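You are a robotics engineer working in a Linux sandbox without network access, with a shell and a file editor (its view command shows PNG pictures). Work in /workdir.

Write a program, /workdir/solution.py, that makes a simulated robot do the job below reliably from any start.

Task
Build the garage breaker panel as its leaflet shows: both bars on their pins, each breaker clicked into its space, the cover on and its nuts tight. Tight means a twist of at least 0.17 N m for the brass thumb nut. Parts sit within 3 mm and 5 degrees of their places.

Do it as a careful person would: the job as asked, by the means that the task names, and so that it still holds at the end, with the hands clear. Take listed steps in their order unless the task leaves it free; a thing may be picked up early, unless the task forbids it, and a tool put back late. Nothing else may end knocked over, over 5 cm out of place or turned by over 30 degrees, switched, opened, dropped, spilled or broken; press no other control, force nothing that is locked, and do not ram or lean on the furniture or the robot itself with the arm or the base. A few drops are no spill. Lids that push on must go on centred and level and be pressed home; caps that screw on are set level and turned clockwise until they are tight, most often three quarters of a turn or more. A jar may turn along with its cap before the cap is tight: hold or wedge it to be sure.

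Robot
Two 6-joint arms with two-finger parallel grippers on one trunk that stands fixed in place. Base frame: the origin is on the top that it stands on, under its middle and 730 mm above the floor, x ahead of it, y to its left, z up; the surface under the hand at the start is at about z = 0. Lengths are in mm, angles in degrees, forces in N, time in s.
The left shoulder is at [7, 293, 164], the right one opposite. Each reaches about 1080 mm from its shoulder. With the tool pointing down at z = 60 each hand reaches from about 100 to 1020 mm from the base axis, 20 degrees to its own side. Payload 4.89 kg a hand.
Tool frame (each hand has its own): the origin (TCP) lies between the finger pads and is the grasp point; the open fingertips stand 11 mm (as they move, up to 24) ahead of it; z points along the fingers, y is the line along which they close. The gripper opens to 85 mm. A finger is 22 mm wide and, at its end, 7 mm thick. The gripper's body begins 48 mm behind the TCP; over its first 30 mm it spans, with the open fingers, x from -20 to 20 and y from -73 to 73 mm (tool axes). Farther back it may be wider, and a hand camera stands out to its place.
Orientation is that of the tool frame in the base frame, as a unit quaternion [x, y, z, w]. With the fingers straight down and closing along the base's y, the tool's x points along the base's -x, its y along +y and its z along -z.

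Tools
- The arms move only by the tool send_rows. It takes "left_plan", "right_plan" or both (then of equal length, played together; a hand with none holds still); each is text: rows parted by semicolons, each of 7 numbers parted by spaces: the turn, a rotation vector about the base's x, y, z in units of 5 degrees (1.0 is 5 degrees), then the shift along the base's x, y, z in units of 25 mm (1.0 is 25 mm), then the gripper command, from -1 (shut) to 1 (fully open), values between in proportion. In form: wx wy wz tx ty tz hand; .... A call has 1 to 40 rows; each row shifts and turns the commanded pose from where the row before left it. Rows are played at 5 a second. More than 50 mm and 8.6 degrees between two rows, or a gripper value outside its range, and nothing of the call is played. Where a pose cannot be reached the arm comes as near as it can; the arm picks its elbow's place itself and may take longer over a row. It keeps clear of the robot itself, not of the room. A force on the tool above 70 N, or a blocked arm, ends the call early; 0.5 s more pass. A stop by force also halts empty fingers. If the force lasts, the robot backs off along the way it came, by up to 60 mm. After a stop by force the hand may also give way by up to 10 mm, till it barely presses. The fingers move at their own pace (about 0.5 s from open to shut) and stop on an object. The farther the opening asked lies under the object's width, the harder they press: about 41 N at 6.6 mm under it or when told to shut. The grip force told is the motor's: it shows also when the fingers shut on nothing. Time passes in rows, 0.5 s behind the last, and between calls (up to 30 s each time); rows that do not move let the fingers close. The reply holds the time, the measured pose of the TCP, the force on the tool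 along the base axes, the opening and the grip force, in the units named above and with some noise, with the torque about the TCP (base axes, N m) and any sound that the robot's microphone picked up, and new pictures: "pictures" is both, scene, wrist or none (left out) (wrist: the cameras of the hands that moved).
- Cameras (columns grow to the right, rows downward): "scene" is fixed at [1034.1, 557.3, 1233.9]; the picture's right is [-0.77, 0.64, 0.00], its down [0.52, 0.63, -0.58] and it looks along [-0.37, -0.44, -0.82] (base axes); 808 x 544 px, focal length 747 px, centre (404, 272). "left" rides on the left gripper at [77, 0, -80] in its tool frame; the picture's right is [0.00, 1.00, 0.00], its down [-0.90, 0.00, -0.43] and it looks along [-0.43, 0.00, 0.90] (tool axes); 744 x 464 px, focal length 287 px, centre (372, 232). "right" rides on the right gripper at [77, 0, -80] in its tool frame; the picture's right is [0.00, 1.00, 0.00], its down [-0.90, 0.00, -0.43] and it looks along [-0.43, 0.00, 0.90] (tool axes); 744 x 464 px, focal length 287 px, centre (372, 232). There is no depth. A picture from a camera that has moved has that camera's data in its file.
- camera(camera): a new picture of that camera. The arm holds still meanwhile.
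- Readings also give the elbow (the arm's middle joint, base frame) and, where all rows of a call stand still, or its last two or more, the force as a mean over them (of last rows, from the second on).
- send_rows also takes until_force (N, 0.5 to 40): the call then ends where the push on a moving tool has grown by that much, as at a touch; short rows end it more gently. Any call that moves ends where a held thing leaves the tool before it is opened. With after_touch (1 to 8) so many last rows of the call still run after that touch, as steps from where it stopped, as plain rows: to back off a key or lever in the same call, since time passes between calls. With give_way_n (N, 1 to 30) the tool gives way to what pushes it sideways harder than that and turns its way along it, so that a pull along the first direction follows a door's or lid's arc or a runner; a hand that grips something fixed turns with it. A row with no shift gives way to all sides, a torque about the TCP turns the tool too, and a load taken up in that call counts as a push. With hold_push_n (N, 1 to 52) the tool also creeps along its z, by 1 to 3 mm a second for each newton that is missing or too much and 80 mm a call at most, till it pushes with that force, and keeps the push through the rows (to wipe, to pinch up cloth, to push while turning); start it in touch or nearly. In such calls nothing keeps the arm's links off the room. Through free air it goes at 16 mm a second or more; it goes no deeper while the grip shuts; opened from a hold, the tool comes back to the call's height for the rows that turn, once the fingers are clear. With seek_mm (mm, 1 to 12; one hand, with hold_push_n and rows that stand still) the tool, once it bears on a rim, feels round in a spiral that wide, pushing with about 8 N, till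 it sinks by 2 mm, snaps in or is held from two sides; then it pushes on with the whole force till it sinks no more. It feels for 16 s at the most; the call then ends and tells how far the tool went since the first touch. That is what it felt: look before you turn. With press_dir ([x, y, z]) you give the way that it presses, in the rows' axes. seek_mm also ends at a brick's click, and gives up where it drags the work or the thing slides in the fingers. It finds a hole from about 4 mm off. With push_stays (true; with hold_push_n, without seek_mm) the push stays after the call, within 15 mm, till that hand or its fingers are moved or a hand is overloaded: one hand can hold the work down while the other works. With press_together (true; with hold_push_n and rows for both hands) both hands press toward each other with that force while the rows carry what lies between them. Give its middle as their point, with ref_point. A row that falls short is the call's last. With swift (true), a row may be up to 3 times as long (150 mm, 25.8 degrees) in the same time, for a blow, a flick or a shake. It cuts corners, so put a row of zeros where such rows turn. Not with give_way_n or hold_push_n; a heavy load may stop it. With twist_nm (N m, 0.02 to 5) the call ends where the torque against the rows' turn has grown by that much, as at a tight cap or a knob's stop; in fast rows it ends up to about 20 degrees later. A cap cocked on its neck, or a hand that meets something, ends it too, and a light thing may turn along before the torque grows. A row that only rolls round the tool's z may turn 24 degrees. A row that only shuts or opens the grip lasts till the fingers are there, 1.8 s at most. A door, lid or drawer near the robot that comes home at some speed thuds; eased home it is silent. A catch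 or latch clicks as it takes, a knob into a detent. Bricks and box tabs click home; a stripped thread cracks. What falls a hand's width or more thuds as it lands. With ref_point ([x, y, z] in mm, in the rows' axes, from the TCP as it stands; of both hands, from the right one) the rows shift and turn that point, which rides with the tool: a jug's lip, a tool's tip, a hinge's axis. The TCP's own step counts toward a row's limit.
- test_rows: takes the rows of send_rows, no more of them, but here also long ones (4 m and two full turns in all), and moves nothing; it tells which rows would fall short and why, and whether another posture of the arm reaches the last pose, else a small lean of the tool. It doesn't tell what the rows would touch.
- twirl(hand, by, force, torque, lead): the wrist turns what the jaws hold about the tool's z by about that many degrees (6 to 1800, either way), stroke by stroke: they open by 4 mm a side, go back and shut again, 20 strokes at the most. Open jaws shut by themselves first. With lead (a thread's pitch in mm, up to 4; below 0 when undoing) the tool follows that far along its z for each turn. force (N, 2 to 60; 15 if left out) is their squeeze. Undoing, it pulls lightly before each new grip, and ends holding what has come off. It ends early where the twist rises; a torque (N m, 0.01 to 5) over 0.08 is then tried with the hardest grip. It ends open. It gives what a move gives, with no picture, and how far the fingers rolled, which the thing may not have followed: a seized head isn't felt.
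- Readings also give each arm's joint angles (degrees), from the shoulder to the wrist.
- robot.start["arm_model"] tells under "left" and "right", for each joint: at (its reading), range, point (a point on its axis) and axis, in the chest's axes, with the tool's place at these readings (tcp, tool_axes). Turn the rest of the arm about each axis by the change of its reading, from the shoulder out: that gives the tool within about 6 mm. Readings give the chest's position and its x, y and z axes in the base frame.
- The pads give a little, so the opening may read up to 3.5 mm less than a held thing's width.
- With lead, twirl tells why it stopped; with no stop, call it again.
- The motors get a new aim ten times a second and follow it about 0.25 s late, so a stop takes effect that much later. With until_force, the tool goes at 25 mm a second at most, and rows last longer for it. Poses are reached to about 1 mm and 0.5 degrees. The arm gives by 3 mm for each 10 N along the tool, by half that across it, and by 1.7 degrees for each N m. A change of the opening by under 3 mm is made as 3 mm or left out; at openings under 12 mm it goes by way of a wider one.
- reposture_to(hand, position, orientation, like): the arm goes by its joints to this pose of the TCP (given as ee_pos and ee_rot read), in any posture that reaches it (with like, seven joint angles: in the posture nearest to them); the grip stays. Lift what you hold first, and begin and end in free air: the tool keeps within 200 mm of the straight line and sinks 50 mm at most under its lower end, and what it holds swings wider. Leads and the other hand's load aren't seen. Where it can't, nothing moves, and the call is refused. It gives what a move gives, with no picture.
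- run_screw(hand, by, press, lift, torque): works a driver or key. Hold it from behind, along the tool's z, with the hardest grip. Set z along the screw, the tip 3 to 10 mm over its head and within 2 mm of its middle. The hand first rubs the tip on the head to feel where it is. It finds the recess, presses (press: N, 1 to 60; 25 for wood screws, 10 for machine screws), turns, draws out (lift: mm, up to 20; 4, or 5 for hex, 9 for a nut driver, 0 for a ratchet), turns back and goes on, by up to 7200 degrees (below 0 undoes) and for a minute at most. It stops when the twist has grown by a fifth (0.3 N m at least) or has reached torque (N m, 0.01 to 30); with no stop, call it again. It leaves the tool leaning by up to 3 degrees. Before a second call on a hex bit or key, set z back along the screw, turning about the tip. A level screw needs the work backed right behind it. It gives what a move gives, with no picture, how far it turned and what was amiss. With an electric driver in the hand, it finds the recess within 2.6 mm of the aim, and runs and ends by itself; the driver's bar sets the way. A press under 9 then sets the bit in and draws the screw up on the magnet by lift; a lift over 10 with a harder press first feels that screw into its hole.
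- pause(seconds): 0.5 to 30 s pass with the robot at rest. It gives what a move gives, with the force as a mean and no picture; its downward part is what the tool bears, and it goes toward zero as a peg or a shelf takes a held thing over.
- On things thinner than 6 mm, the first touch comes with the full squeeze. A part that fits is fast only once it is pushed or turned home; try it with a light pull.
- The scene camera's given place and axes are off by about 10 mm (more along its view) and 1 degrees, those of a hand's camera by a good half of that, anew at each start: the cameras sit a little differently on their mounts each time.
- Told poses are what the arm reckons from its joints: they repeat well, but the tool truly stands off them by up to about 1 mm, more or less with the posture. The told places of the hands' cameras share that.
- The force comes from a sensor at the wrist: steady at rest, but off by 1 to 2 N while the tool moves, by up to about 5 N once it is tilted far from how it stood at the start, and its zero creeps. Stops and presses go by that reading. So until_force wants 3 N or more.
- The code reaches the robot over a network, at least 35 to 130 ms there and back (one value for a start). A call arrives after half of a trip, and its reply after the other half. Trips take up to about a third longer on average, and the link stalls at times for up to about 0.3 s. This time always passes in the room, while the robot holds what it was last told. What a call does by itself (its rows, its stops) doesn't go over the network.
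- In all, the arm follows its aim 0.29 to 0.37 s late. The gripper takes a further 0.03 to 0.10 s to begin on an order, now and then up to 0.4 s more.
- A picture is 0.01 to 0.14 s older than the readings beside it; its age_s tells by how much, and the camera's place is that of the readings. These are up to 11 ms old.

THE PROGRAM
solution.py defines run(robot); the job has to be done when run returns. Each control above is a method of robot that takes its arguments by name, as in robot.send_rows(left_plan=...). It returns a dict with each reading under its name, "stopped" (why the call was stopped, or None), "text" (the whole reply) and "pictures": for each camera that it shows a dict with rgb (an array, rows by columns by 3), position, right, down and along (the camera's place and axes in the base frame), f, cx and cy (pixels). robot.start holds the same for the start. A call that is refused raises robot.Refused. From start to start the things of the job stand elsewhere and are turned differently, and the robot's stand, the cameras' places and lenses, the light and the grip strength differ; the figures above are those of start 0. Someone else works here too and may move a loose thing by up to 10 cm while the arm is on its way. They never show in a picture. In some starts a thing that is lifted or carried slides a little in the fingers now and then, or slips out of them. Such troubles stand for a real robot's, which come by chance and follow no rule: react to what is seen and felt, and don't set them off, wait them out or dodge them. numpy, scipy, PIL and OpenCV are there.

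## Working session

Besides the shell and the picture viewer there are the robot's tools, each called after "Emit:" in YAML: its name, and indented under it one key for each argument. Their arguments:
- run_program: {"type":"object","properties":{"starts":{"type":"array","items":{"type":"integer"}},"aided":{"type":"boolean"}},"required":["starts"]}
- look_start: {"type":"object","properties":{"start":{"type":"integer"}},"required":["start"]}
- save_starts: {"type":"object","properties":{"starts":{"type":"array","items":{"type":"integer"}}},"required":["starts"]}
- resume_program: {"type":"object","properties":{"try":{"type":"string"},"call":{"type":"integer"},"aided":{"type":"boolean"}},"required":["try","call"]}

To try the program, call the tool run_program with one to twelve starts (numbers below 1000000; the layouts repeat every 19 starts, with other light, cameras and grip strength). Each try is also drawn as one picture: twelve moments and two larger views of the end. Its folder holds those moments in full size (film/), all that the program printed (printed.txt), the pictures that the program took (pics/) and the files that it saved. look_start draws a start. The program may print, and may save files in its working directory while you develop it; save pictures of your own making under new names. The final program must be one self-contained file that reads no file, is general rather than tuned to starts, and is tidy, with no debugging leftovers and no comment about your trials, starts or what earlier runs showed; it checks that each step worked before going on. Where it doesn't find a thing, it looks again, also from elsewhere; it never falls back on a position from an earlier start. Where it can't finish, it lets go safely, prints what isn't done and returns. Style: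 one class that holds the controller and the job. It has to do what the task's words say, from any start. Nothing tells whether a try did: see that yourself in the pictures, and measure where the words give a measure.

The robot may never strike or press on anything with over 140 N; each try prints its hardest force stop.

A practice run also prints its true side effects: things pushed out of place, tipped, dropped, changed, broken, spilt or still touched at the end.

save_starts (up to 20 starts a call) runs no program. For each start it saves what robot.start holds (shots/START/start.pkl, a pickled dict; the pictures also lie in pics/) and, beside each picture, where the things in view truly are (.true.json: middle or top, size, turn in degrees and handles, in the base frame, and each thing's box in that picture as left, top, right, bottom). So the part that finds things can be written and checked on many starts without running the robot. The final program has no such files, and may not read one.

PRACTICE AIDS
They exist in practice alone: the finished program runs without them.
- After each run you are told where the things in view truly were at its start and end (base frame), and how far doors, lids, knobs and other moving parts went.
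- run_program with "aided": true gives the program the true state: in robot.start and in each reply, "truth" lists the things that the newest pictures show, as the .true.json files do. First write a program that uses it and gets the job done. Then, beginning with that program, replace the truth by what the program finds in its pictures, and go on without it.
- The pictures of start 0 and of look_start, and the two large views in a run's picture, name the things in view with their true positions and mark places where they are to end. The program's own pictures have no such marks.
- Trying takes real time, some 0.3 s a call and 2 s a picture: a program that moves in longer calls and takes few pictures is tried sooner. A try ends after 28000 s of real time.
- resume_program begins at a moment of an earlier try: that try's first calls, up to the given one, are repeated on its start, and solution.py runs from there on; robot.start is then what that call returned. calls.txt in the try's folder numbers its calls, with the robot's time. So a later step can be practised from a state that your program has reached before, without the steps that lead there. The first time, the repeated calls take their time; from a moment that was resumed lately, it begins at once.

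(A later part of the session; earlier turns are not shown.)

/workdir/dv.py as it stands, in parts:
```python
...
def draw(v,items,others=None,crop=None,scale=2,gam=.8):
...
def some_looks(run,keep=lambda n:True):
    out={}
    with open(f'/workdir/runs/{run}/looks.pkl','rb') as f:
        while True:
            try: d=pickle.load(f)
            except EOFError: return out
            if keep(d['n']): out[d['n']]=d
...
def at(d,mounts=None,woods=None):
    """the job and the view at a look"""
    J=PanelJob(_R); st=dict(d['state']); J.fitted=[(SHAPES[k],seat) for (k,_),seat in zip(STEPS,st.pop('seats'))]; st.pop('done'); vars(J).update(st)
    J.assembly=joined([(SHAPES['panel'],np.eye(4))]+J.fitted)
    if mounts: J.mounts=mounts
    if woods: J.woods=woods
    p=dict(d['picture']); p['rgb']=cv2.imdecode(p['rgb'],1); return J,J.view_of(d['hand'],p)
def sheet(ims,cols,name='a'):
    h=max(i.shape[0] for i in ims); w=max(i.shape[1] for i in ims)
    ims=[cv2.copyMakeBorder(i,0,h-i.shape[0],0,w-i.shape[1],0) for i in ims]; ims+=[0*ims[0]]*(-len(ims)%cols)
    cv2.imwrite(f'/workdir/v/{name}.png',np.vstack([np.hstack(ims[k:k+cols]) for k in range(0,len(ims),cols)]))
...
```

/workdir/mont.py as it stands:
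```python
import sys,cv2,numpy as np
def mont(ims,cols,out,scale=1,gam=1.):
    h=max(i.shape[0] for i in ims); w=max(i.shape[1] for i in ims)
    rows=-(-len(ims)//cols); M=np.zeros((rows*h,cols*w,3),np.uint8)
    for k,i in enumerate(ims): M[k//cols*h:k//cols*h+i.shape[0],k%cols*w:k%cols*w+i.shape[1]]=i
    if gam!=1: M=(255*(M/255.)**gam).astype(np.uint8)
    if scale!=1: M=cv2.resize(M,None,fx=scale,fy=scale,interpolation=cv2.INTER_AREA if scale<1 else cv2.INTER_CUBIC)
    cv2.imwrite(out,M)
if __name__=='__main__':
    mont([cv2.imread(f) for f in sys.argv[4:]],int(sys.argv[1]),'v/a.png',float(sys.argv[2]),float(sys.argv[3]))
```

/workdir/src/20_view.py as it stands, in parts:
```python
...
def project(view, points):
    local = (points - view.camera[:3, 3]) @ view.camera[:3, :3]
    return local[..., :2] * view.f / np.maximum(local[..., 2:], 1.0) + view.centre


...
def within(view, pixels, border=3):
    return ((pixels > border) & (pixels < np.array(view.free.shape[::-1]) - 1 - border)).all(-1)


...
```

```bash
cd /workdir && cat devwrap.txt; cat stress.txt; cat dv.py | head -120; ls runs | tail -30
```

```text
# ======================= development wrapper
import pickle, sys, time, traceback, re, copy
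RESUME = None
np.set_printoptions(linewidth=220, suppress=True, precision=1)
LOG = open("log.txt", "w")
LOOKS = open("looks.pkl", "wb")
def log(*a): print(*a, file=LOG, flush=True)
def six(T): return np.r_[T[:3, 3], Rotation.from_matrix(T[:3, :3]).as_rotvec(degrees=True)]
def stack():
    f, names = sys._getframe(1), []
    while f:
        if f.f_code.co_qualname.startswith("PanelJob.") and "<" not in f.f_code.co_name: names.append(f.f_code.co_name)
        f = f.f_back
    return ">".join(n for n in names[::-1] if n not in ("build", "install", "advance", "send", "move"))
NAMES = {'white': 'white', 'green': 'green', 'blue': 'blue', 'red': 'red', 'yellow': 'yellow', 'silver': 'neutral', 'copper': 'ground', 'nut': 'brass', 'cover': 'panel cover'}
def middle(kind, T): return moved(T, (0, 0, 7 if kind == 'nut' else 6.5 if kind in BARS else 10 if kind == 'cover' else 33))
class Spy:
    def __init__(s, robot): s.r, s.start, s.Refused, s.n, s.truth, s.job = robot, robot.start, robot.Refused, 0, [], None
    def __getattr__(s, name):
        f = getattr(s.r, name)
        def call(**k):
            try: r = f(**k)
            except s.Refused as e:
                log("REFUSED", stack(), name, e); raise
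            s.n += 1
            if r.get("pictures"): s.truth = r.get("truth") or []
            h = k.get("hand") or k.get("camera") or ("left" if "left_plan" in k else "right")
            rows = k.get(h + "_plan", "").count(";") + 1
            heard = re.findall(r"heard: [^\n]*", r["text"]) + re.findall(r"[^\n.]*leant[^\n.]*", r["text"])
            if name == "camera":
                p = dict(r["pictures"][h]); p["rgb"] = cv2.imencode(".png", np.asarray(p["rgb"], np.uint8))[1]
                pickle.dump(dict(n=s.n, stack=stack(), hand=h, picture=p, state=state(s.job), truth=s.truth), LOOKS); LOOKS.flush()
                log(s.n, stack(), "CAM", h[0])
            else:
                log(s.n, "%.0f" % r["clock"], stack(), "" if name == "send_rows" else name, h[0], rows, k.get("until_force", ""), np.array(r[h + "_ee_pos"]),
                    "F", np.array(r[h + "_contact_force"]), "M %.2f %.2f %.2f" % tuple(r[h + "_torque"]), "w", r[h + "_grip_width"], (r["stopped"] or "")[:150], *heard,
                    *([r["text"][:400].replace("\n", " ")] if name == "twirl" else []))
            return r
        return call
def state(J):
    d = {k: v for k, v in vars(J).items() if k not in ("robot", "troubles", "assembly", "fitted", "reading", "get_bearings")}
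    d["done"], d["seats"] = len(J.fitted), [seat for _, seat in J.fitted]
    d["reading"] = {k: v for k, v in J.reading.items() if k not in ("pictures", "truth")}
    return d
def truth_err(kind, T):
    c = [np.array(t["centre"]) - middle(kind, T) for t in SPY.truth if t["name"].startswith(NAMES[kind])]
    return min(c, key=np.linalg.norm) if c else None
_rated, _fit, _find = rated, fit, find_parts
def rated(kind, place, views, others, **o):
    T, q = _rated(kind, place, views, others, **o)
    who = sys._getframe(1).f_code.co_qualname
    if who.startswith("PanelJob.") and "<" not in who:
        log("     rated", who[9:], kind, "%.2f" % q, "moved", np.r_[difference(place, T)], "truth-est", truth_err(kind, T) if len(views) == 1 else "")
    return T, q
def fit(model, place, *a, **o):
    T, q = _fit(model, place, *a, **o)
    who = sys._getframe(1).f_code.co_qualname
    if who.startswith("PanelJob."): log("     fit", who[9:], len(model.boxes), "%.2f" % q, "moved", np.r_[difference(place, T)])
    return T, q
def find_parts(kind, count, *a):
    F = _find(kind, count, *a)
    log("     find", kind, count, [(middle(kind, T).round().tolist(), quarter_turns(T), round(float(q), 2)) for T, q in F[:count + 1]])
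    return F
class DevJob(PanelJob):
    def plan(s, kind, seat):
        if sys._getframe(1).f_code.co_name == "advance": pickle.dump(state(s), open("state_%d.pkl" % SPY.n, "wb"))
        t = time.time(); p = super().plan(kind, seat)
        if not p:
            log("PLAN call", SPY.n, "step", len(s.fitted), kind, "NONE", "%.0fs" % (time.time() - t)); return p
        log("PLAN call", SPY.n, "step", len(s.fitted), kind, p.part.kind, p.hand, "HANDOVER" if p.final else "ASIDE %s" % six(p.spot) if p.spot is not None else "", "cost %.1f" % p.cost,
            "part", six(p.part.place), "w", p.grasp.width, "tilt %.0f" % np.degrees(np.arccos(min(1, -(p.part.place @ p.grasp.tool)[2, 2]))))
        return p
    def gauge(s, hand, view):
        part = s.held[hand]; before = part.grip
        super().gauge(hand, view)
        log("     gauge", part.kind, "moved(tool axes)", np.r_[difference(before, part.grip)], "truth-est", truth_err(part.kind, s.tool(hand) @ part.grip))
    def take_stock(s, views):
        super().take_stock(views); log("STOCK leaflet", six(s.leaflet), "panel", six(s.panel), "missing", {k: s.missing(k) for k in NAMES if s.missing(k)})
    def advance(s, kind, seat):
        try: return super().advance(kind, seat)
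        except s.troubles as e:
            log("SETBACK", e); raise
def run(robot):
    global SPY
    SPY = Spy(robot)
    if RESUME:
        d = pickle.load(open("/workdir/runs/%s/state_%d.pkl" % RESUME, "rb")); SPY.n = RESUME[1]
        SPY.start = pickle.load(open("/workdir/shots/0/start.pkl", "rb"))
    J = SPY.job = DevJob(SPY)
    if RESUME:
        J.fitted = [(SHAPES[k], seat) for (k, _), seat in zip(STEPS, d.pop("seats"))]; d.pop("done"); vars(J).update(d); J.reading = robot.start
        J.assembly = joined([(SHAPES["panel"], np.eye(4))] + J.fitted); J.get_bearings = lambda: None
    t = time.time()
    try: J.build()
    except Exception:
        log(traceback.format_exc()); print(traceback.format_exc()[-900:])
    print("calls", SPY.n, "clock", J.reading["clock"], "real %.0f" % (time.time() - t), "cpu %.0f" % time.process_time())
# dev only: provokes drops to exercise the recovery
import random, os
RND = random.Random(os.getcwd())
_getattr = Spy.__getattr__
def _ga(s, name):
    call = _getattr(s, name)
    if name != "send_rows": return call
    def send(**k):
        h = "left" if "left_plan" in k else "right"; part = s.job.held[h]
        if part and vars(s).get("drop") is not None:
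            rows = k[h + "_plan"].split(";")
            if "set_down>" in stack() + ">" and "travel" not in stack() or "feel_in" in stack() or "click" in stack(): s.drop = None
            elif len(rows) > s.drop:
                g = " %.4f" % min(1, 2 * (part.width + 10) / OPEN - 1)
                k[h + "_plan"] = ";".join(rows[:s.drop] + [r.rsplit(" ", 1)[0] + g for r in rows[s.drop:s.drop + 3]]); s.drop = None
                log("DROP", part.kind)
            else: s.drop -= len(rows)
        return call(**k)
    return send
Spy.__getattr__ = _ga
_pick = DevJob.pick
def pick(s, plan):
    SPY.drop = None
    done = _pick(s, plan)
    chance = 0 if s.setbacks > 1 else (0.9, 0.3)[s.setbacks] if plan.part.kind in BARS else (0.4, 0.2)[s.setbacks]
    if done and RND.random() < chance: SPY.drop = RND.randint(4, 22)
    return done
DevJob.pick = pick
DevJob.tighten = lambda s, hand, place: None
_confirm = DevJob.confirm
def confirm(s, hand, part, seat):
    if part.kind != "nut": return _confirm(s, hand, part, seat)
    s.back_off(hand); s.forget(part); s.fitted.append((SHAPES["nut"], shift(z=5) @ seat)); s.assembly = joined([(SHAPES["panel"], np.eye(4))] + s.fitted)
DevJob.confirm = confirm
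import glob,pickle,time,os,data
for f in sorted(glob.glob('/workdir/src/[1-6]*.py')): exec(compile(open(f).read(),f,'exec'))
from mont import mont
np.set_printoptions(linewidth=200,suppress=True,precision=2)
ARM={'left':(np.array([60,420,164.]),-1),'right':(np.array([60,-420,164.]),1)}
def mkview(p):
    if 'tools' not in p:
        T=pose(p['position'],np.array([p['right'],p['down'],p['along']]).T)@inverse(CAMERA_MOUNT); p=dict(p,tools={h:T for h in HANDS},widths={h:85 for h in HANDS},truth=None,tag='')
    B=np.concatenate([placed(p['tools'][h],gripper_boxes(p['widths'][h])) for h in HANDS])
    v=mount_view(take_view(p,p['hand'],B),np.eye(4),np.zeros(3)); v.tag=p['tag']; v.tools=p['tools']; v.widths=p['widths']; v.truth=p['truth']; return v
def views(s,survey=True):
    V=[mkview(p) for p in data.pics(s)]; f=f'/workdir/v/cal{s}.pkl'
    if not os.path.exists(f): pickle.dump(calibrate([v for v in V if v.tag=='survey']),open(f,'wb'))
    M=pickle.load(open(f,'rb')); W={h:wood_tones([v for v in V if v.tag=='survey' and v.hand==h]) for h in HANDS}
    for v in V: mount_view(v,M[v.hand],W[v.hand])
    return [v for v in V if v.tag=='survey' or not survey]
def draw(v,items,others=None,crop=None,scale=2,gam=.8):
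    im=cv2.resize((255*(v.rgb[:,:,::-1]/255.)**gam).astype(np.uint8),None,fx=scale,fy=scale,interpolation=cv2.INTER_CUBIC)
    for k,(m,T) in enumerate(items):
        O=np.concatenate([NO_BOXES]+[placed(t,n.boxes) for j,(n,t) in enumerate(items) if j!=k])
        i,c=visible_edges(m,T,v,O)
        for u in project(v,moved(T,m.edges[i,:3])):
            cv2.circle(im,tuple(((u+.5)*scale*16-8).astype(int)),12 if scale>1.5 else 6,(255,0,255) if k%2 else (0,255,0),-1,cv2.LINE_AA,4)
    if crop is not None:
        c,r=crop; u=((project(v,np.array(c,float))+.5)*scale).astype(int); im=cv2.copyMakeBorder(im,r,r,r,r,0); u=np.clip(u,0,[744*scale,464*scale]).astype(int); im=im[u[1]:u[1]+2*r,u[0]:u[0]+2*r]
    return im
def T_of(t): return shift(*t['centre'][:2],t['foot_top_z'][0])@turn(Z,t['yaw'])
def show(T): return np.r_[T[:3,3],Rotation.from_matrix(T[:3,:3]).as_euler('xyz',degrees=True)]
NAMES={'white':'white','green':'green','blue':'blue','red':'red','yellow':'yellow','silver':'neutral','copper':'ground','nut':'brass'}
COUNT={'silver':1,'copper':1,'white':1,'green':1,'blue':4,'red':3,'yellow':1,'nut':4}
def centre(kind,T): return moved(T,(0,0,7 if kind=='nut' else 6.5 if kind in BARS else 33))
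def some_looks(run,keep=lambda n:True):
    out={}
    with open(f'/workdir/runs/{run}/looks.pkl','rb') as f:
        while True:
            try: d=pickle.load(f)
            except EOFError: return out
            if keep(d['n']): out[d['n']]=d
looks=some_looks
class _R:
    class Refused(Exception): pass
    start=pickle.load(open('/workdir/shots/0/start.pkl','rb'))
def at(d,mounts=None,woods=None):
    """the job and the view at a look"""
    J=PanelJob(_R); st=dict(d['state']); J.fitted=[(SHAPES[k],seat) for (k,_),seat in zip(STEPS,st.pop('seats'))]; st.pop('done'); vars(J).update(st)
    J.assembly=joined([(SHAPES['panel'],np.eye(4))]+J.fitted)
    if mounts: J.mounts=mounts
    if woods: J.woods=woods
    p=dict(d['picture']); p['rgb']=cv2.imdecode(p['rgb'],1); return J,J.view_of(d['hand'],p)
def sheet(ims,cols,name='a'):
    h=max(i.shape[0] for i in ims); w=max(i.shape[1] for i in ims)
    ims=[cv2.copyMakeBorder(i,0,h-i.shape[0],0,w-i.shape[1],0) for i in ims]; ims+=[0*ims[0]]*(-len(ims)%cols)
    cv2.imwrite(f'/workdir/v/{name}.png',np.vstack([np.hstack(ims[k:k+cols]) for k in range(0,len(ims),cols)]))
def first_views(run,s):
    """the two start pictures and the first survey of a run"""
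    L=some_looks(f'{run}_start{s}',lambda n:n<31); K=[k for k in sorted(L) if 'survey' in L[k]['stack']]
    class R(_R): start=pickle.load(open(f'/workdir/shots/{s}/start.pkl','rb'))
    J=PanelJob(R); V=[J.view_of(h,R.start['pictures'][h]) for h in HANDS]+[at(L[k])[1] for k in K]
    tr={(t['name'],tuple(np.round(t['centre']))):t for k in K for t in L[k]['truth']}
    return J,V,list(tr.values())
def woods_of(run,s):
    V=first_views(run,s)[1]; return {h:wood_tones([v for v in V if v.hand==h]) for h in HANDS}
def six(T): return np.r_[T[:3,3],Rotation.from_matrix(T[:3,:3]).as_rotvec(degrees=True)]
013_start9
014_start0
014_start11
014_start12
014_start14
014_start18
014_start2
014_start5
014_start7
014_start8
016_start22
016_start26
016_start28
016_start31
016_start32
016_start34
016_start35
016_start36
016_start37
017_start26
018_start26
019_start39
019_start40
019_start42
019_start44
019_start46
019_start48
019_start49
019_start52
019_start55
```

```bash
cd /workdir && for s in 39 42 46 48 52 55; do echo "=== $s"; grep -E "DROP|SETBACK|PLAN" runs/019_start$s/log.txt | cut -c1-200 | tail -14; done
```

```text
=== 39
PLAN call 174 step 0 silver NONE 1s
SETBACK no silver part can be taken
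PLAN call 200 step 0 silver NONE 1s
PLAN call 200 step 0 silver NONE 1s
PLAN call 200 step 0 silver NONE 1s
PLAN call 200 step 0 silver NONE 1s
PLAN call 200 step 0 silver NONE 1s
SETBACK no silver part can be taken
PLAN call 226 step 0 silver NONE 1s
PLAN call 226 step 0 silver NONE 1s
PLAN call 226 step 0 silver NONE 1s
PLAN call 226 step 0 silver NONE 1s
PLAN call 226 step 0 silver NONE 2s
SETBACK no silver part can be taken
=== 42
PLAN call 168 step 0 silver NONE 1s
SETBACK no silver part can be taken
PLAN call 194 step 0 silver NONE 1s
PLAN call 194 step 0 silver NONE 1s
PLAN call 194 step 0 silver NONE 1s
PLAN call 194 step 0 silver NONE 1s
PLAN call 194 step 0 silver NONE 1s
SETBACK no silver part can be taken
PLAN call 220 step 0 silver NONE 1s
PLAN call 220 step 0 silver NONE 1s
PLAN call 220 step 0 silver NONE 1s
PLAN call 220 step 0 silver NONE 1s
PLAN call 220 step 0 silver NONE 1s
SETBACK no silver part can be taken
=== 46
PLAN call 36 step 0 silver silver right  cost 0.9 part [ 377.6 -268.3   19.1    0.     0.    88.5] w 12 tilt 0
DROP silver
SETBACK the silver part slipped out of the right hand
SETBACK no silver part is in sight
SETBACK no silver part is in sight
SETBACK no silver part is in sight
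SETBACK no silver part is in sight
SETBACK no silver part is in sight
SETBACK no silver part is in sight
SETBACK no silver part is in sight
=== 48
PLAN call 30 step 0 silver silver right  cost 1.0 part [ 500.6 -294.6   19.    -0.     0.    89.5] w 12 tilt 0
DROP silver
SETBACK the silver part slipped out of the right hand
SETBACK no silver part is in sight
SETBACK no silver part is in sight
SETBACK no silver part is in sight
SETBACK no silver part is in sight
SETBACK no silver part is in sight
SETBACK no silver part is in sight
SETBACK no silver part is in sight
=== 52
PLAN call 30 step 0 silver silver right  cost 0.9 part [ 388.8 -289.7   19.7   -0.    -0.    89.4] w 12 tilt 0
DROP silver
SETBACK the silver part slipped out of the right hand
SETBACK no silver part is in sight
SETBACK no silver part is in sight
SETBACK no silver part is in sight
SETBACK no silver part is in sight
SETBACK no silver part is in sight
SETBACK no silver part is in sight
SETBACK no silver part is in sight
=== 55
SETBACK the blue part slipped out of the right hand
PLAN call 564 step 9 blue blue right HANDOVER cost 2.0 part [ 709.6 -206.4   21.5  -56.4  -76.6  -56.4] w 74 tilt 0
PLAN call 586 step 10 red red right HANDOVER cost 1.2 part [ 654.5 -106.3   21.5 -115.6  -21.8 -115.6] w 74 tilt 0
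DROP red
SETBACK the red part slipped out of the right hand
PLAN call 627 step 10 red red right HANDOVER cost 1.2 part [ 655.2 -106.3   21.5 -115.9  -21.3 -115.9] w 74 tilt 0
SETBACK no blue part is in sight
SETBACK no blue part is in sight
SETBACK no blue part is in sight
SETBACK no blue part is in sight
SETBACK no blue part is in sight
SETBACK no blue part is in sight
SETBACK no blue part is in sight
SETBACK no blue part is in sight
```

```bash
cd /workdir && cat > /tmp/t.py <<'E'
from dv import *
ims=[]
for s,name in ((39,'neutral'),(42,'neutral'),(46,'neutral'),(48,'neutral'),(52,'neutral'),(55,'blue')):
    L=some_looks(f'019_start{s}',lambda n:True); K=sorted(L)[-12:]
    tr=[t for k in K for t in L[k]['truth'] if t['name'].startswith(name)]
    if s==55: tr=[t for t in tr if abs(t['centre'][0]-494)<5 and abs(t['centre'][1]+131)<5]
    t=tr[-1]; print(s,t)
    c=np.array(t['centre'],float)
    V=[at(L[k])[1] for k in K]
    V=[v for v in V if within(v,project(v,c),60)]
    V.sort(key=lambda v:np.linalg.norm(v.camera[:3,3]-c))
    for v in V[:2]: ims.append(draw(v,[],crop=(c,190),scale=2))
    del L
sheet(ims,4)
E
python - < /tmp/t.py
```

```text
39 {'name': 'neutral bar', 'centre': [490.0, -194.0, 19.0], 'size': [120.0, 12.0, 13.0], 'yaw': -178.0, 'tilt': 0, 'foot_top_z': [12.0, 25.0]}
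42 {'name': 'neutral bar', 'centre': [431.0, -207.0, 19.0], 'size': [120.0, 12.0, 13.0], 'yaw': -177.0, 'tilt': 0, 'foot_top_z': [12.0, 25.0]}
46 {'name': 'neutral bar', 'centre': [431.0, -69.0, 54.0], 'size': [120.0, 12.0, 13.0], 'yaw': 87.0, 'tilt': 89, 'foot_top_z': [27.0, 82.0]}
48 {'name': 'neutral bar', 'centre': [599.0, -145.0, 71.0], 'size': [120.0, 12.0, 13.0], 'yaw': -167.0, 'tilt': 0, 'foot_top_z': [65.0, 78.0]}
52 {'name': 'neutral bar', 'centre': [436.0, -167.0, 58.0], 'size': [120.0, 12.0, 13.0], 'yaw': -171.0, 'tilt': 70, 'foot_top_z': [50.0, 66.0]}
55 {'name': 'blue breaker', 'centre': [494.0, -131.0, 53.0], 'size': [19.0, 74.0, 66.0], 'yaw': 90.0, 'tilt': 133, 'foot_top_z': [3.0, 103.0]}
```

View /workdir/v/a.png

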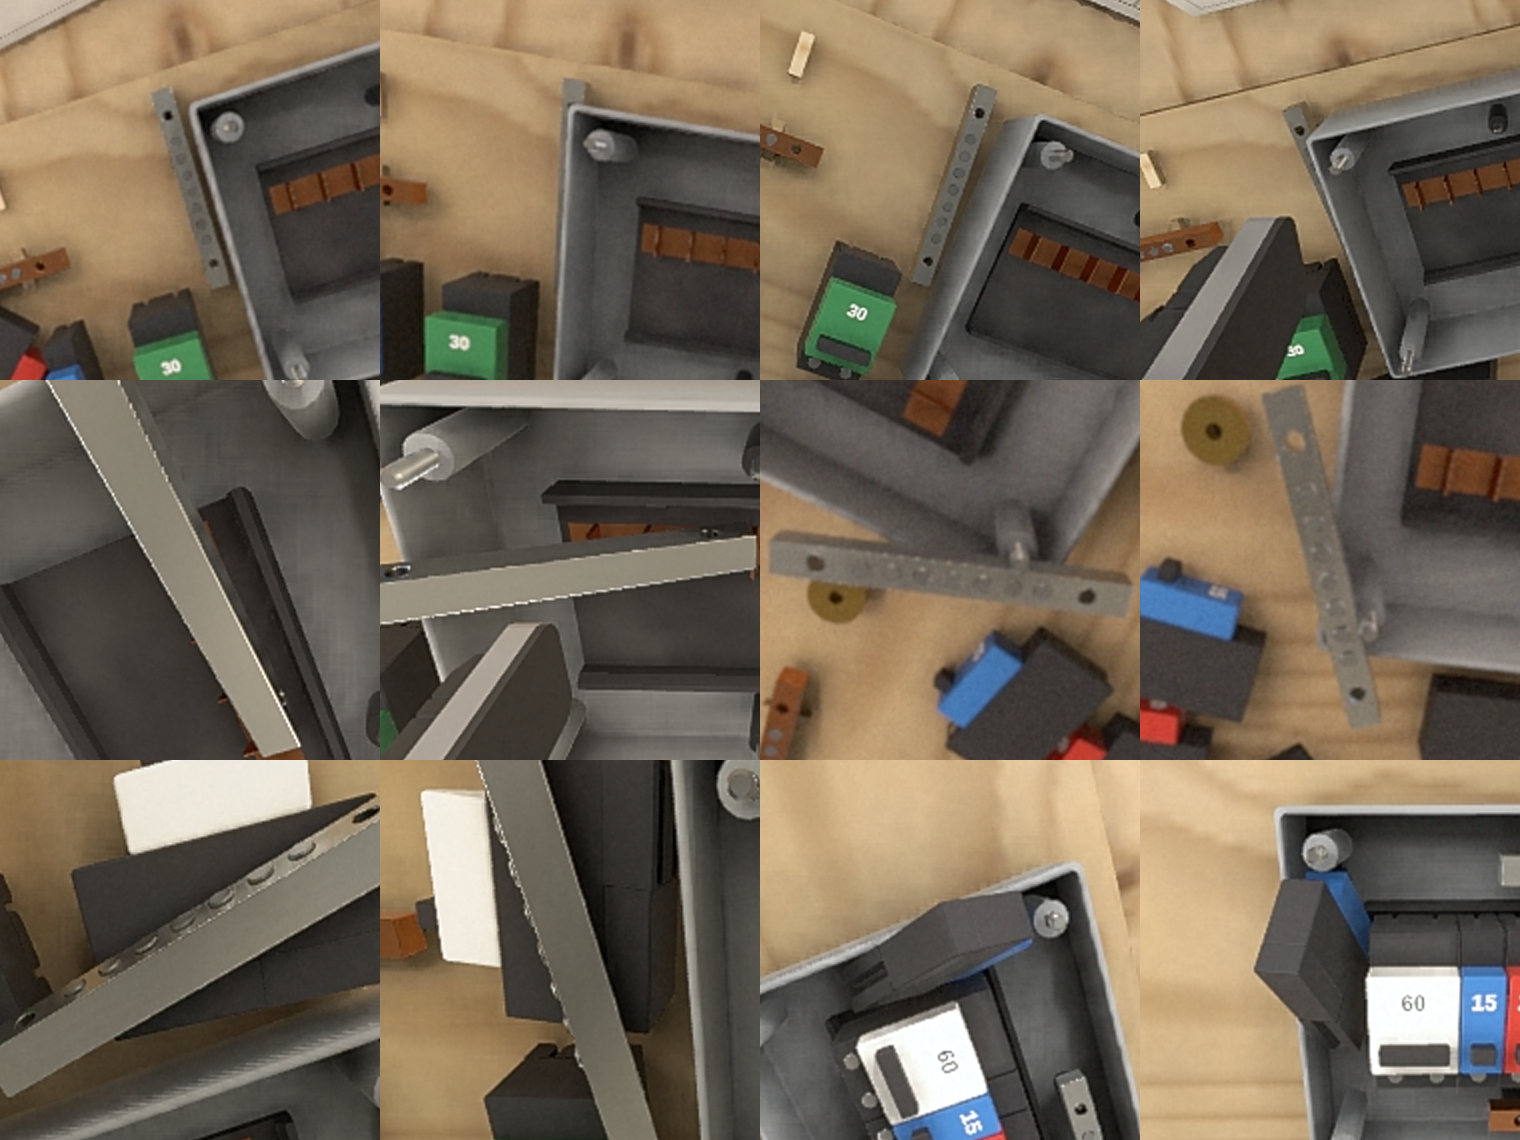

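```bash
cd /workdir && for d in runs/01[3-8]_start*; do [ -f $d/log.txt ] || continue; n=$(grep -c "slipped" $d/log.txt); g=$(grep -c "take>grip" $d/log.txt); echo "$d slips $n grips $g"; grep -B1 "SETBACK.*slipped" $d/log.txt | grep -v '^--' | cut -c1-230 | paste - - | awk -F'\t' '{print "     " substr($1,1,200) " || " substr($2,13,12)}'; done
```

```text
runs/013_start1 slips 0 grips 28
runs/013_start10 slips 0 grips 31
runs/013_start12 slips 0 grips 0
runs/013_start13 slips 0 grips 0
runs/013_start14 slips 0 grips 0
runs/013_start16 slips 0 grips 0
runs/013_start18 slips 0 grips 0
runs/013_start2 slips 1 grips 27
     215 565 hand_over>travel  r 28  [703.1 -63.4 131.3] F [-0.6 -0.6  0.9] M 0.04 -0.06 -0.02 w 0.0 stopped in row 11 (right hand): the held thing left the tool; the commanded pose is now the measured one || blue part sl
runs/013_start4 slips 0 grips 25
runs/013_start6 slips 0 grips 29
runs/013_start7 slips 0 grips 0
runs/013_start9 slips 6 grips 33
     54 113 lift  r 3 18 [ 550.5 -295.7   61.4] F [ 0.7 -0.2 -0.5] M 0.02 0.09 -0.03 w 0.0 stopped in row 3 (right hand): the held thing left the tool; the commanded pose is now the measured one || copper part 
     193 458 lift  r 6  [ 743.  -122.8  165.4] F [-0.4 -0.1 -0.8] M -0.01 -0.06 -0.01 w 0.0 stopped in row 5 (right hand): the held thing left the tool; the commanded pose is now the measured one || red part sli
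     511 1280 lift  l 5  [637.7 268.3 135.7] F [ 0.1  0.  -0.1] M -0.01 0.00 0.00 w 0.0 stopped in row 5 (left hand): the held thing left the tool; the commanded pose is now the measured one || cover part s
     564 1399 lower>travel  l 8  [702.4 183.9 141.5] F [0.9 0.4 0.1] M -0.04 0.15 0.00 w 0.0 stopped in row 4 (left hand): the held thing left the tool; the commanded pose is now the measured one heard: th || nut part sli
     597 1481 lift  l 6  [760.  187.4 138. ] F [ 0.5  0.8 -0.5] M -0.10 0.08 -0.01 w 0.0 stopped in row 6 (left hand): the held thing left the tool; the commanded pose is now the measured one || nut part sli
     649 1744 lift  l 6  [702.4 202.7  57.9] F [ 0.2  0.5 -0.7] M -0.08 0.03 0.00 w 0.0 stopped in row 1 (left hand): the held thing left the tool; the commanded pose is now the measured one || nut part sli
runs/014_start0 slips 1 grips 27
     174 423 lift  r 6  [ 388.9 -397.8  103.3] F [ 0.8 -0.1 -0.1] M -0.02 0.12 0.01 w 0.0 stopped in row 4 (right hand): the held thing left the tool; the commanded pose is now the measured one || yellow part 
runs/014_start11 slips 1 grips 30
     314 781 lift  r 5  [ 629.6 -118.8  128.2] F [ 0.1 -1.1  0. ] M 0.12 0.03 -0.02 w 0.0 stopped in row 4 (right hand): the held thing left the tool; the commanded pose is now the measured one || nut part sli
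runs/014_start12 slips 0 grips 30
runs/014_start14 slips 1 grips 30
     107 274 lift  r 6  [ 499.9 -317.5  116.3] F [0.  0.3 0.1] M -0.05 0.02 0.00 w 8.8 stopped in row 5 (right hand): the held thing left the tool; the commanded pose is now the measured one || blue part sl
runs/014_start18 slips 2 grips 10
     259 538 hand_over>travel  r 17  [ 655.3 -145.5  154.8] F [ 0.1 -1.1  0.3] M 0.13 -0.01 -0.02 w 0.0 stopped in row 5 (right hand): the held thing left the tool; the commanded pose is now the measured o || white part s
     343 711 lift  r 5  [ 646.4 -162.   131.9] F [-0.1 -0.3  0. ] M 0.03 0.00 -0.01 w 0.0 stopped in row 5 (right hand): the held thing left the tool; the commanded pose is now the measured one || white part s
runs/014_start2 slips 0 grips 28
runs/014_start5 slips 0 grips 26
runs/014_start7 slips 0 grips 3
runs/014_start8 slips 0 grips 27
runs/016_start22 slips 0 grips 26
runs/016_start26 slips 2 grips 4
     62 155 carry_out>lower>travel  r 27  [ 514.7 -182.   147.7] F [-0.2  0.1  0. ] M -0.01 -0.04 -0.03 w 0.0 stopped in row 12 (right hand): the held thing left the tool; the commanded pose is now the mea || copper part 
     114 270 carry_out>set_down>travel  r 15  [ 295.  -230.5  118.7] F [ 0.7 -0.3  0. ] M 0.06 0.09 0.00 w 0.0 stopped in row 15 (right hand): the held thing left the tool; the commanded pose is now the me || white part s
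runs/016_start28 slips 0 grips 26
runs/016_start31 slips 0 grips 30
runs/016_start32 slips 3 grips 27
     61 145 carry_out>lift  r 3 18 [ 643.1 -251.    94. ] F [-0.6 -0.9  0.2] M 0.09 -0.10 0.00 w 8.0 stopped in row 3 (right hand): the held thing left the tool; the commanded pose is now the measured one || white part s
     369 1110 carry_out>lift  l 6  [634.4 112.4 135. ] F [-0.8 -0.2 -0.7] M 0.04 -0.09 -0.03 w 0.0 stopped in row 6 (left hand): the held thing left the tool; the commanded pose is now the measured one || nut part sli
     402 1177 carry_out>lift  l 6  [635.4 111.8 134.1] F [-0.5 -0.7 -0.6] M 0.10 -0.05 -0.04 w 0.0 stopped in row 6 (left hand): the held thing left the tool; the commanded pose is now the measured one || nut part sli
runs/016_start34 slips 0 grips 27
runs/016_start35 slips 1 grips 27
     344 1099 carry_out>lower>travel  r 13  [599.5  33.6 150.3] F [ 0.2 -1.1 -0.7] M 0.14 0.08 0.01 w 0.0 stopped in row 5 (right hand): the held thing left the tool; the commanded pose is now the measured || nut part sli
runs/016_start36 slips 2 grips 29
     316 776 carry_out>lift  r 5  [643.8 -10.6 135. ] F [-0.3  0.  -0.9] M 0.00 -0.02 0.02 w 0.0 stopped in row 5 (right hand): the held thing left the tool; the commanded pose is now the measured one || nut part sli
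     412 1399 carry_out>set_down  r 9 6 [ 613.2 -235.7   71.2] F [-0.6  0.9  1.9] M -0.04 0.15 -0.06 w 0.0 stopped in row 7 (right hand): the held thing left the tool; the commanded pose is now the measure || nut part sli
runs/016_start37 slips 0 grips 30
runs/017_start26 slips 0 grips 0
runs/018_start26 slips 0 grips 2
```

```bash
cd /workdir && grep -E "DROP|SETBACK|PLAN|STOCK" runs/019_start40/log.txt | cut -c1-170 | head -90
```

```text
STOCK leaflet [323.1  33.3  -0.   -0.    0.   95.2] panel [538.4  21.8  12.   -0.    0.   93.5] missing {}
PLAN call 36 step 0 silver silver right  cost 3.9 part [ 481.8 -286.8   19.8    0.     0.    93.5] w 12 tilt 0
DROP silver
SETBACK the silver part slipped out of the right hand
STOCK leaflet [322.9  33.2  -0.   -0.    0.   95.2] panel [538.3  21.7  12.    0.    0.   93.5] missing {}
PLAN call 70 step 0 silver silver right  cost 3.5 part [ 483.  -286.    19.8    0.     0.    93.5] w 12 tilt 0
PLAN call 83 step 1 copper copper right  cost 1.1 part [ 531.5 -284.    19.2    0.    -0.    93.5] w 12 tilt 0
DROP copper
SETBACK the copper part slipped out of the right hand
STOCK leaflet [323.   33.2  -0.   -0.    0.   95.2] panel [538.2  21.6  12.    0.    0.   93.5] missing {}
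PLAN call 117 step 1 copper blue right ASIDE [ 334.5 -281.3    9.5   23.5  -87.8   23.5] cost 6.4 part [ 490.6 -151.6   21.5   84.8  -57.8   84.8] w 74 tilt 0
DROP blue
SETBACK the blue part slipped out of the right hand
STOCK leaflet [323.2  33.1  -0.   -0.    0.   95.2] panel [538.3  21.7  12.    0.    0.   93.5] missing {}
PLAN call 151 step 1 copper copper right ASIDE [306.5 368.8   0.    0.    0.   90. ] cost 5.6 part [ 551.8 -259.9   12.    -0.    -0.   105.2] w 12 tilt 0
SETBACK no clear way for the right hand
STOCK leaflet [323.3  31.1  -0.   -0.   -0.   95.2] panel [538.3  21.6  12.    0.    0.   93.5] missing {}
PLAN call 187 step 1 copper copper right ASIDE [308.3 338.8   0.    0.    0.   90. ] cost 5.6 part [ 552.5 -259.9   12.6   -0.    -0.   104.8] w 12 tilt 0
SETBACK no clear way for the right hand
STOCK leaflet [323.1  32.6  -0.   -0.   -0.   95.3] panel [538.3  21.7  12.    0.    0.   93.5] missing {}
PLAN call 233 step 1 copper copper left  cost 2.3 part [309.5 340.7   0.    0.   -0.   90. ] w 12 tilt 0
PLAN call 252 step 2 white white right HANDOVER cost 1.2 part [690.2   8.9  31.3  62.5 -73.4  62.5] w 58 tilt 0
PLAN call 275 step 3 blue blue right HANDOVER cost 1.4 part [ 403.6 -225.6    9.5   54.9  -77.3   54.9] w 58 tilt 0
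DROP blue
SETBACK the blue part slipped out of the right hand
STOCK leaflet [323.   33.4  -0.   -0.    0.   95.2] panel [538.3  22.1  12.   -0.    0.   93.5] missing {}
PLAN call 310 step 3 blue blue right HANDOVER cost 1.5 part [ 645.6 -338.1   21.5  -74.7  -65.6  -74.7] w 58 tilt 0
PLAN call 332 step 4 red red right  cost 1.4 part [ 714.  -104.7   12.    -0.     0.    93.2] w 44 tilt 0
PLAN call 347 step 5 blue blue right HANDOVER cost 1.6 part [ 511.6 -141.9   21.5   81.   -60.9   81. ] w 74 tilt 0
DROP blue
SETBACK the blue part slipped out of the right hand
STOCK leaflet [323.1  33.4   0.   -0.    0.   95.2] panel [538.4  22.1  12.   -0.    0.   93.5] missing {}
PLAN call 381 step 5 blue blue right HANDOVER cost 1.6 part [566.7 -98.2  74.9  81.7 -32.8 121. ] w 74 tilt 7
PLAN call 403 step 6 yellow yellow right HANDOVER cost 1.5 part [ 463.5 -315.3   26.    11.6 -104.8   13. ] w 74 tilt 15
PLAN call 426 step 7 green green right HANDOVER cost 1.5 part [ 831.8 -173.8   18.8    0.9  -74.9    0.9] w 74 tilt 0
DROP green
SETBACK the green part slipped out of the right hand
STOCK leaflet [323.   33.3  -0.   -0.    0.   95.2] panel [538.5  21.9  12.   -0.    0.   93.5] missing {'nut': 1}
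PLAN call 479 step 7 green green right HANDOVER cost 1.8 part [732.4 -42.1  39.7 -53.7 -81.7 -73.4] w 58 tilt 14
PLAN call 502 step 8 red red right HANDOVER cost 1.1 part [ 579.6 -397.8   21.5 -108.7  -31.9 -108.7] w 74 tilt 0
SETBACK the red part slipped out of the right hand
STOCK leaflet [322.9  33.3  -0.   -0.    0.   95.2] panel [538.6  21.9  12.   -0.    0.   93.5] missing {}
PLAN call 537 step 8 red red right HANDOVER cost 1.6 part [ 606.6 -343.1   21.5 -107.8  -33.1 -107.8] w 58 tilt 0
SETBACK the red part slipped out of the right hand
STOCK leaflet [323.2  33.3  -0.   -0.    0.   95.2] panel [538.6  21.9  12.   -0.    0.   93.5] missing {}
PLAN call 570 step 8 red red right HANDOVER cost 2.1 part [ 767.  -339.3   21.5  -21.3  -88.2  -21.3] w 58 tilt 0
PLAN call 592 step 9 blue blue right HANDOVER cost 1.1 part [ 655.8 -369.8   21.5  100.3  -42.3  100.3] w 74 tilt 0
PLAN call 615 step 10 red red right HANDOVER cost 1.1 part [ 608.4 -343.8   21.5 -107.2  -34.  -107.2] w 74 tilt 0
SETBACK the fingers did not close on the red part
STOCK leaflet [323.   33.3  -0.   -0.    0.   95.2] panel [538.8  21.7  12.   -0.    0.   93.5] missing {}
PLAN call 649 step 10 red red right HANDOVER cost 1.1 part [ 671.6 -311.5   21.5 -109.5  -30.8 -109.5] w 74 tilt 0
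PLAN call 671 step 11 blue blue right HANDOVER cost 1.7 part [ 695.5 -119.1   21.5   61.9  -73.7   61.9] w 58 tilt 0
PLAN call 694 step 12 cover cover left  cost 0.8 part [580.2 330.1  23.4   0.    0.    3.5] w 4 tilt 0
PLAN call 707 step 13 nut nut right  cost 1.2 part [702.   94.8  12.   -0.   -0.    3.4] w 24.5 tilt 0
DROP nut
SETBACK the nut part slipped out of the right hand
STOCK leaflet [323.   33.3  -0.   -0.    0.   95.2] panel [538.8  21.4  12.   -0.    0.   93.5] missing {}
PLAN call 748 step 13 nut nut right  cost 1.4 part [758.6   9.2  12.   -0.    0.   -1.8] w 24.5 tilt 0
SETBACK the nut part does not go into its seat
STOCK leaflet [323.   33.6  -0.   -0.    0.   95.2] panel [538.9  21.5  12.   -0.    0.   93.5] missing {}
PLAN call 840 step 13 nut nut right  cost 1.1 part [ 612.  -213.6   12.     0.    -0.     6. ] w 24.5 tilt 0
PLAN call 869 step 14 nut nut right ASIDE [ 642.1 -212.    12.     0.     0.     0. ] cost 2.9 part [759.1  93.3  12.   -0.   -0.  -15.2] w 24.5 tilt 15
DROP nut
SETBACK the nut part slipped out of the right hand
STOCK leaflet [323.   33.5  -0.   -0.    0.   95.2] panel [538.9  21.5  12.   -0.    0.   93.5] missing {}
PLAN call 902 step 14 nut nut right ASIDE [ 642.1 -212.    12.     0.     0.     0. ] cost 2.9 part [759.6  93.5  12.   -0.    0.   -9.9] w 24.5 tilt 15
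PLAN call 920 step 14 nut nut right  cost 1.2 part [ 642.1 -213.    12.    -0.     0.    -5.8] w 24.5 tilt 0
DROP nut
SETBACK the nut part slipped out of the right hand
STOCK leaflet [322.9  33.4  -0.   -0.    0.   95.2] panel [538.8  21.4  12.   -0.    0.   93.5] missing {}
PLAN call 954 step 14 nut nut right ASIDE [ 612.2 -213.8   12.6    0.     0.    90. ] cost 4.8 part [ 600.6  -53.3   67.4   13.4  -42.5 -139.7] w 24.5 tilt 4
PLAN call 972 step 14 nut nut right  cost 1.4 part [ 616.  -213.6   12.    -0.     0.    -1.9] w 24.5 tilt 0
SETBACK the nut part slipped out of the right hand
STOCK leaflet [323.1  33.1  -0.   -0.   -0.   95.2] panel [539.   21.5  12.   -0.    0.   93.5] missing {}
PLAN call 1006 step 14 nut nut right  cost 1.6 part [ 616.4 -204.    12.     0.     0.    -3.9] w 24.5 tilt 0
SETBACK the nut part slipped out of the right hand
STOCK leaflet [323.3  31.1  -0.   -0.   -0.   95.2] panel [538.8  21.3  12.   -0.    0.   93.5] missing {}
PLAN call 1039 step 14 nut nut right  cost 1.5 part [ 616.5 -204.1   12.     0.    -0.   -12.8] w 24.5 tilt 0
PLAN call 1051 step 15 nut nut right ASIDE [ 612.2 -213.8   12.     0.     0.   150. ] cost 9.1 part [ 504.  -106.9   67.3    1.2  -51.4 -170. ] w 24.5 tilt 22
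PLAN call 1069 step 15 nut nut right  cost 0.8 part [ 613.3 -208.9   12.    -0.     0.    -0.3] w 24.5 tilt 0
PLAN call 1081 step 16 nut NONE 1s
PLAN call 1081 step 16 nut nut left ASIDE [676.7 210.8  12.7   0.    0.    0. ] cost 2.5 part [763.1 203.6   3.   25.6  29.3  94.4] w 24.5 tilt 4
STOCK leaflet [323.5   0.1  -0.   -0.   -0.   94.5] panel [538.5  21.2  12.   -0.    0.   93.5] missing {}
PLAN call 1113 step 16 nut nut left ASIDE [676.7 210.8  13.1   0.    0.    0. ] cost 2.4 part [763.4 204.7   3.   25.7  29.1  93.9] w 24.5 tilt 4
PLAN call 1131 step 16 nut nut left  cost 0.8 part [677.  210.8  12.   -0.   -0.   15.5] w 24.5 tilt 0
```

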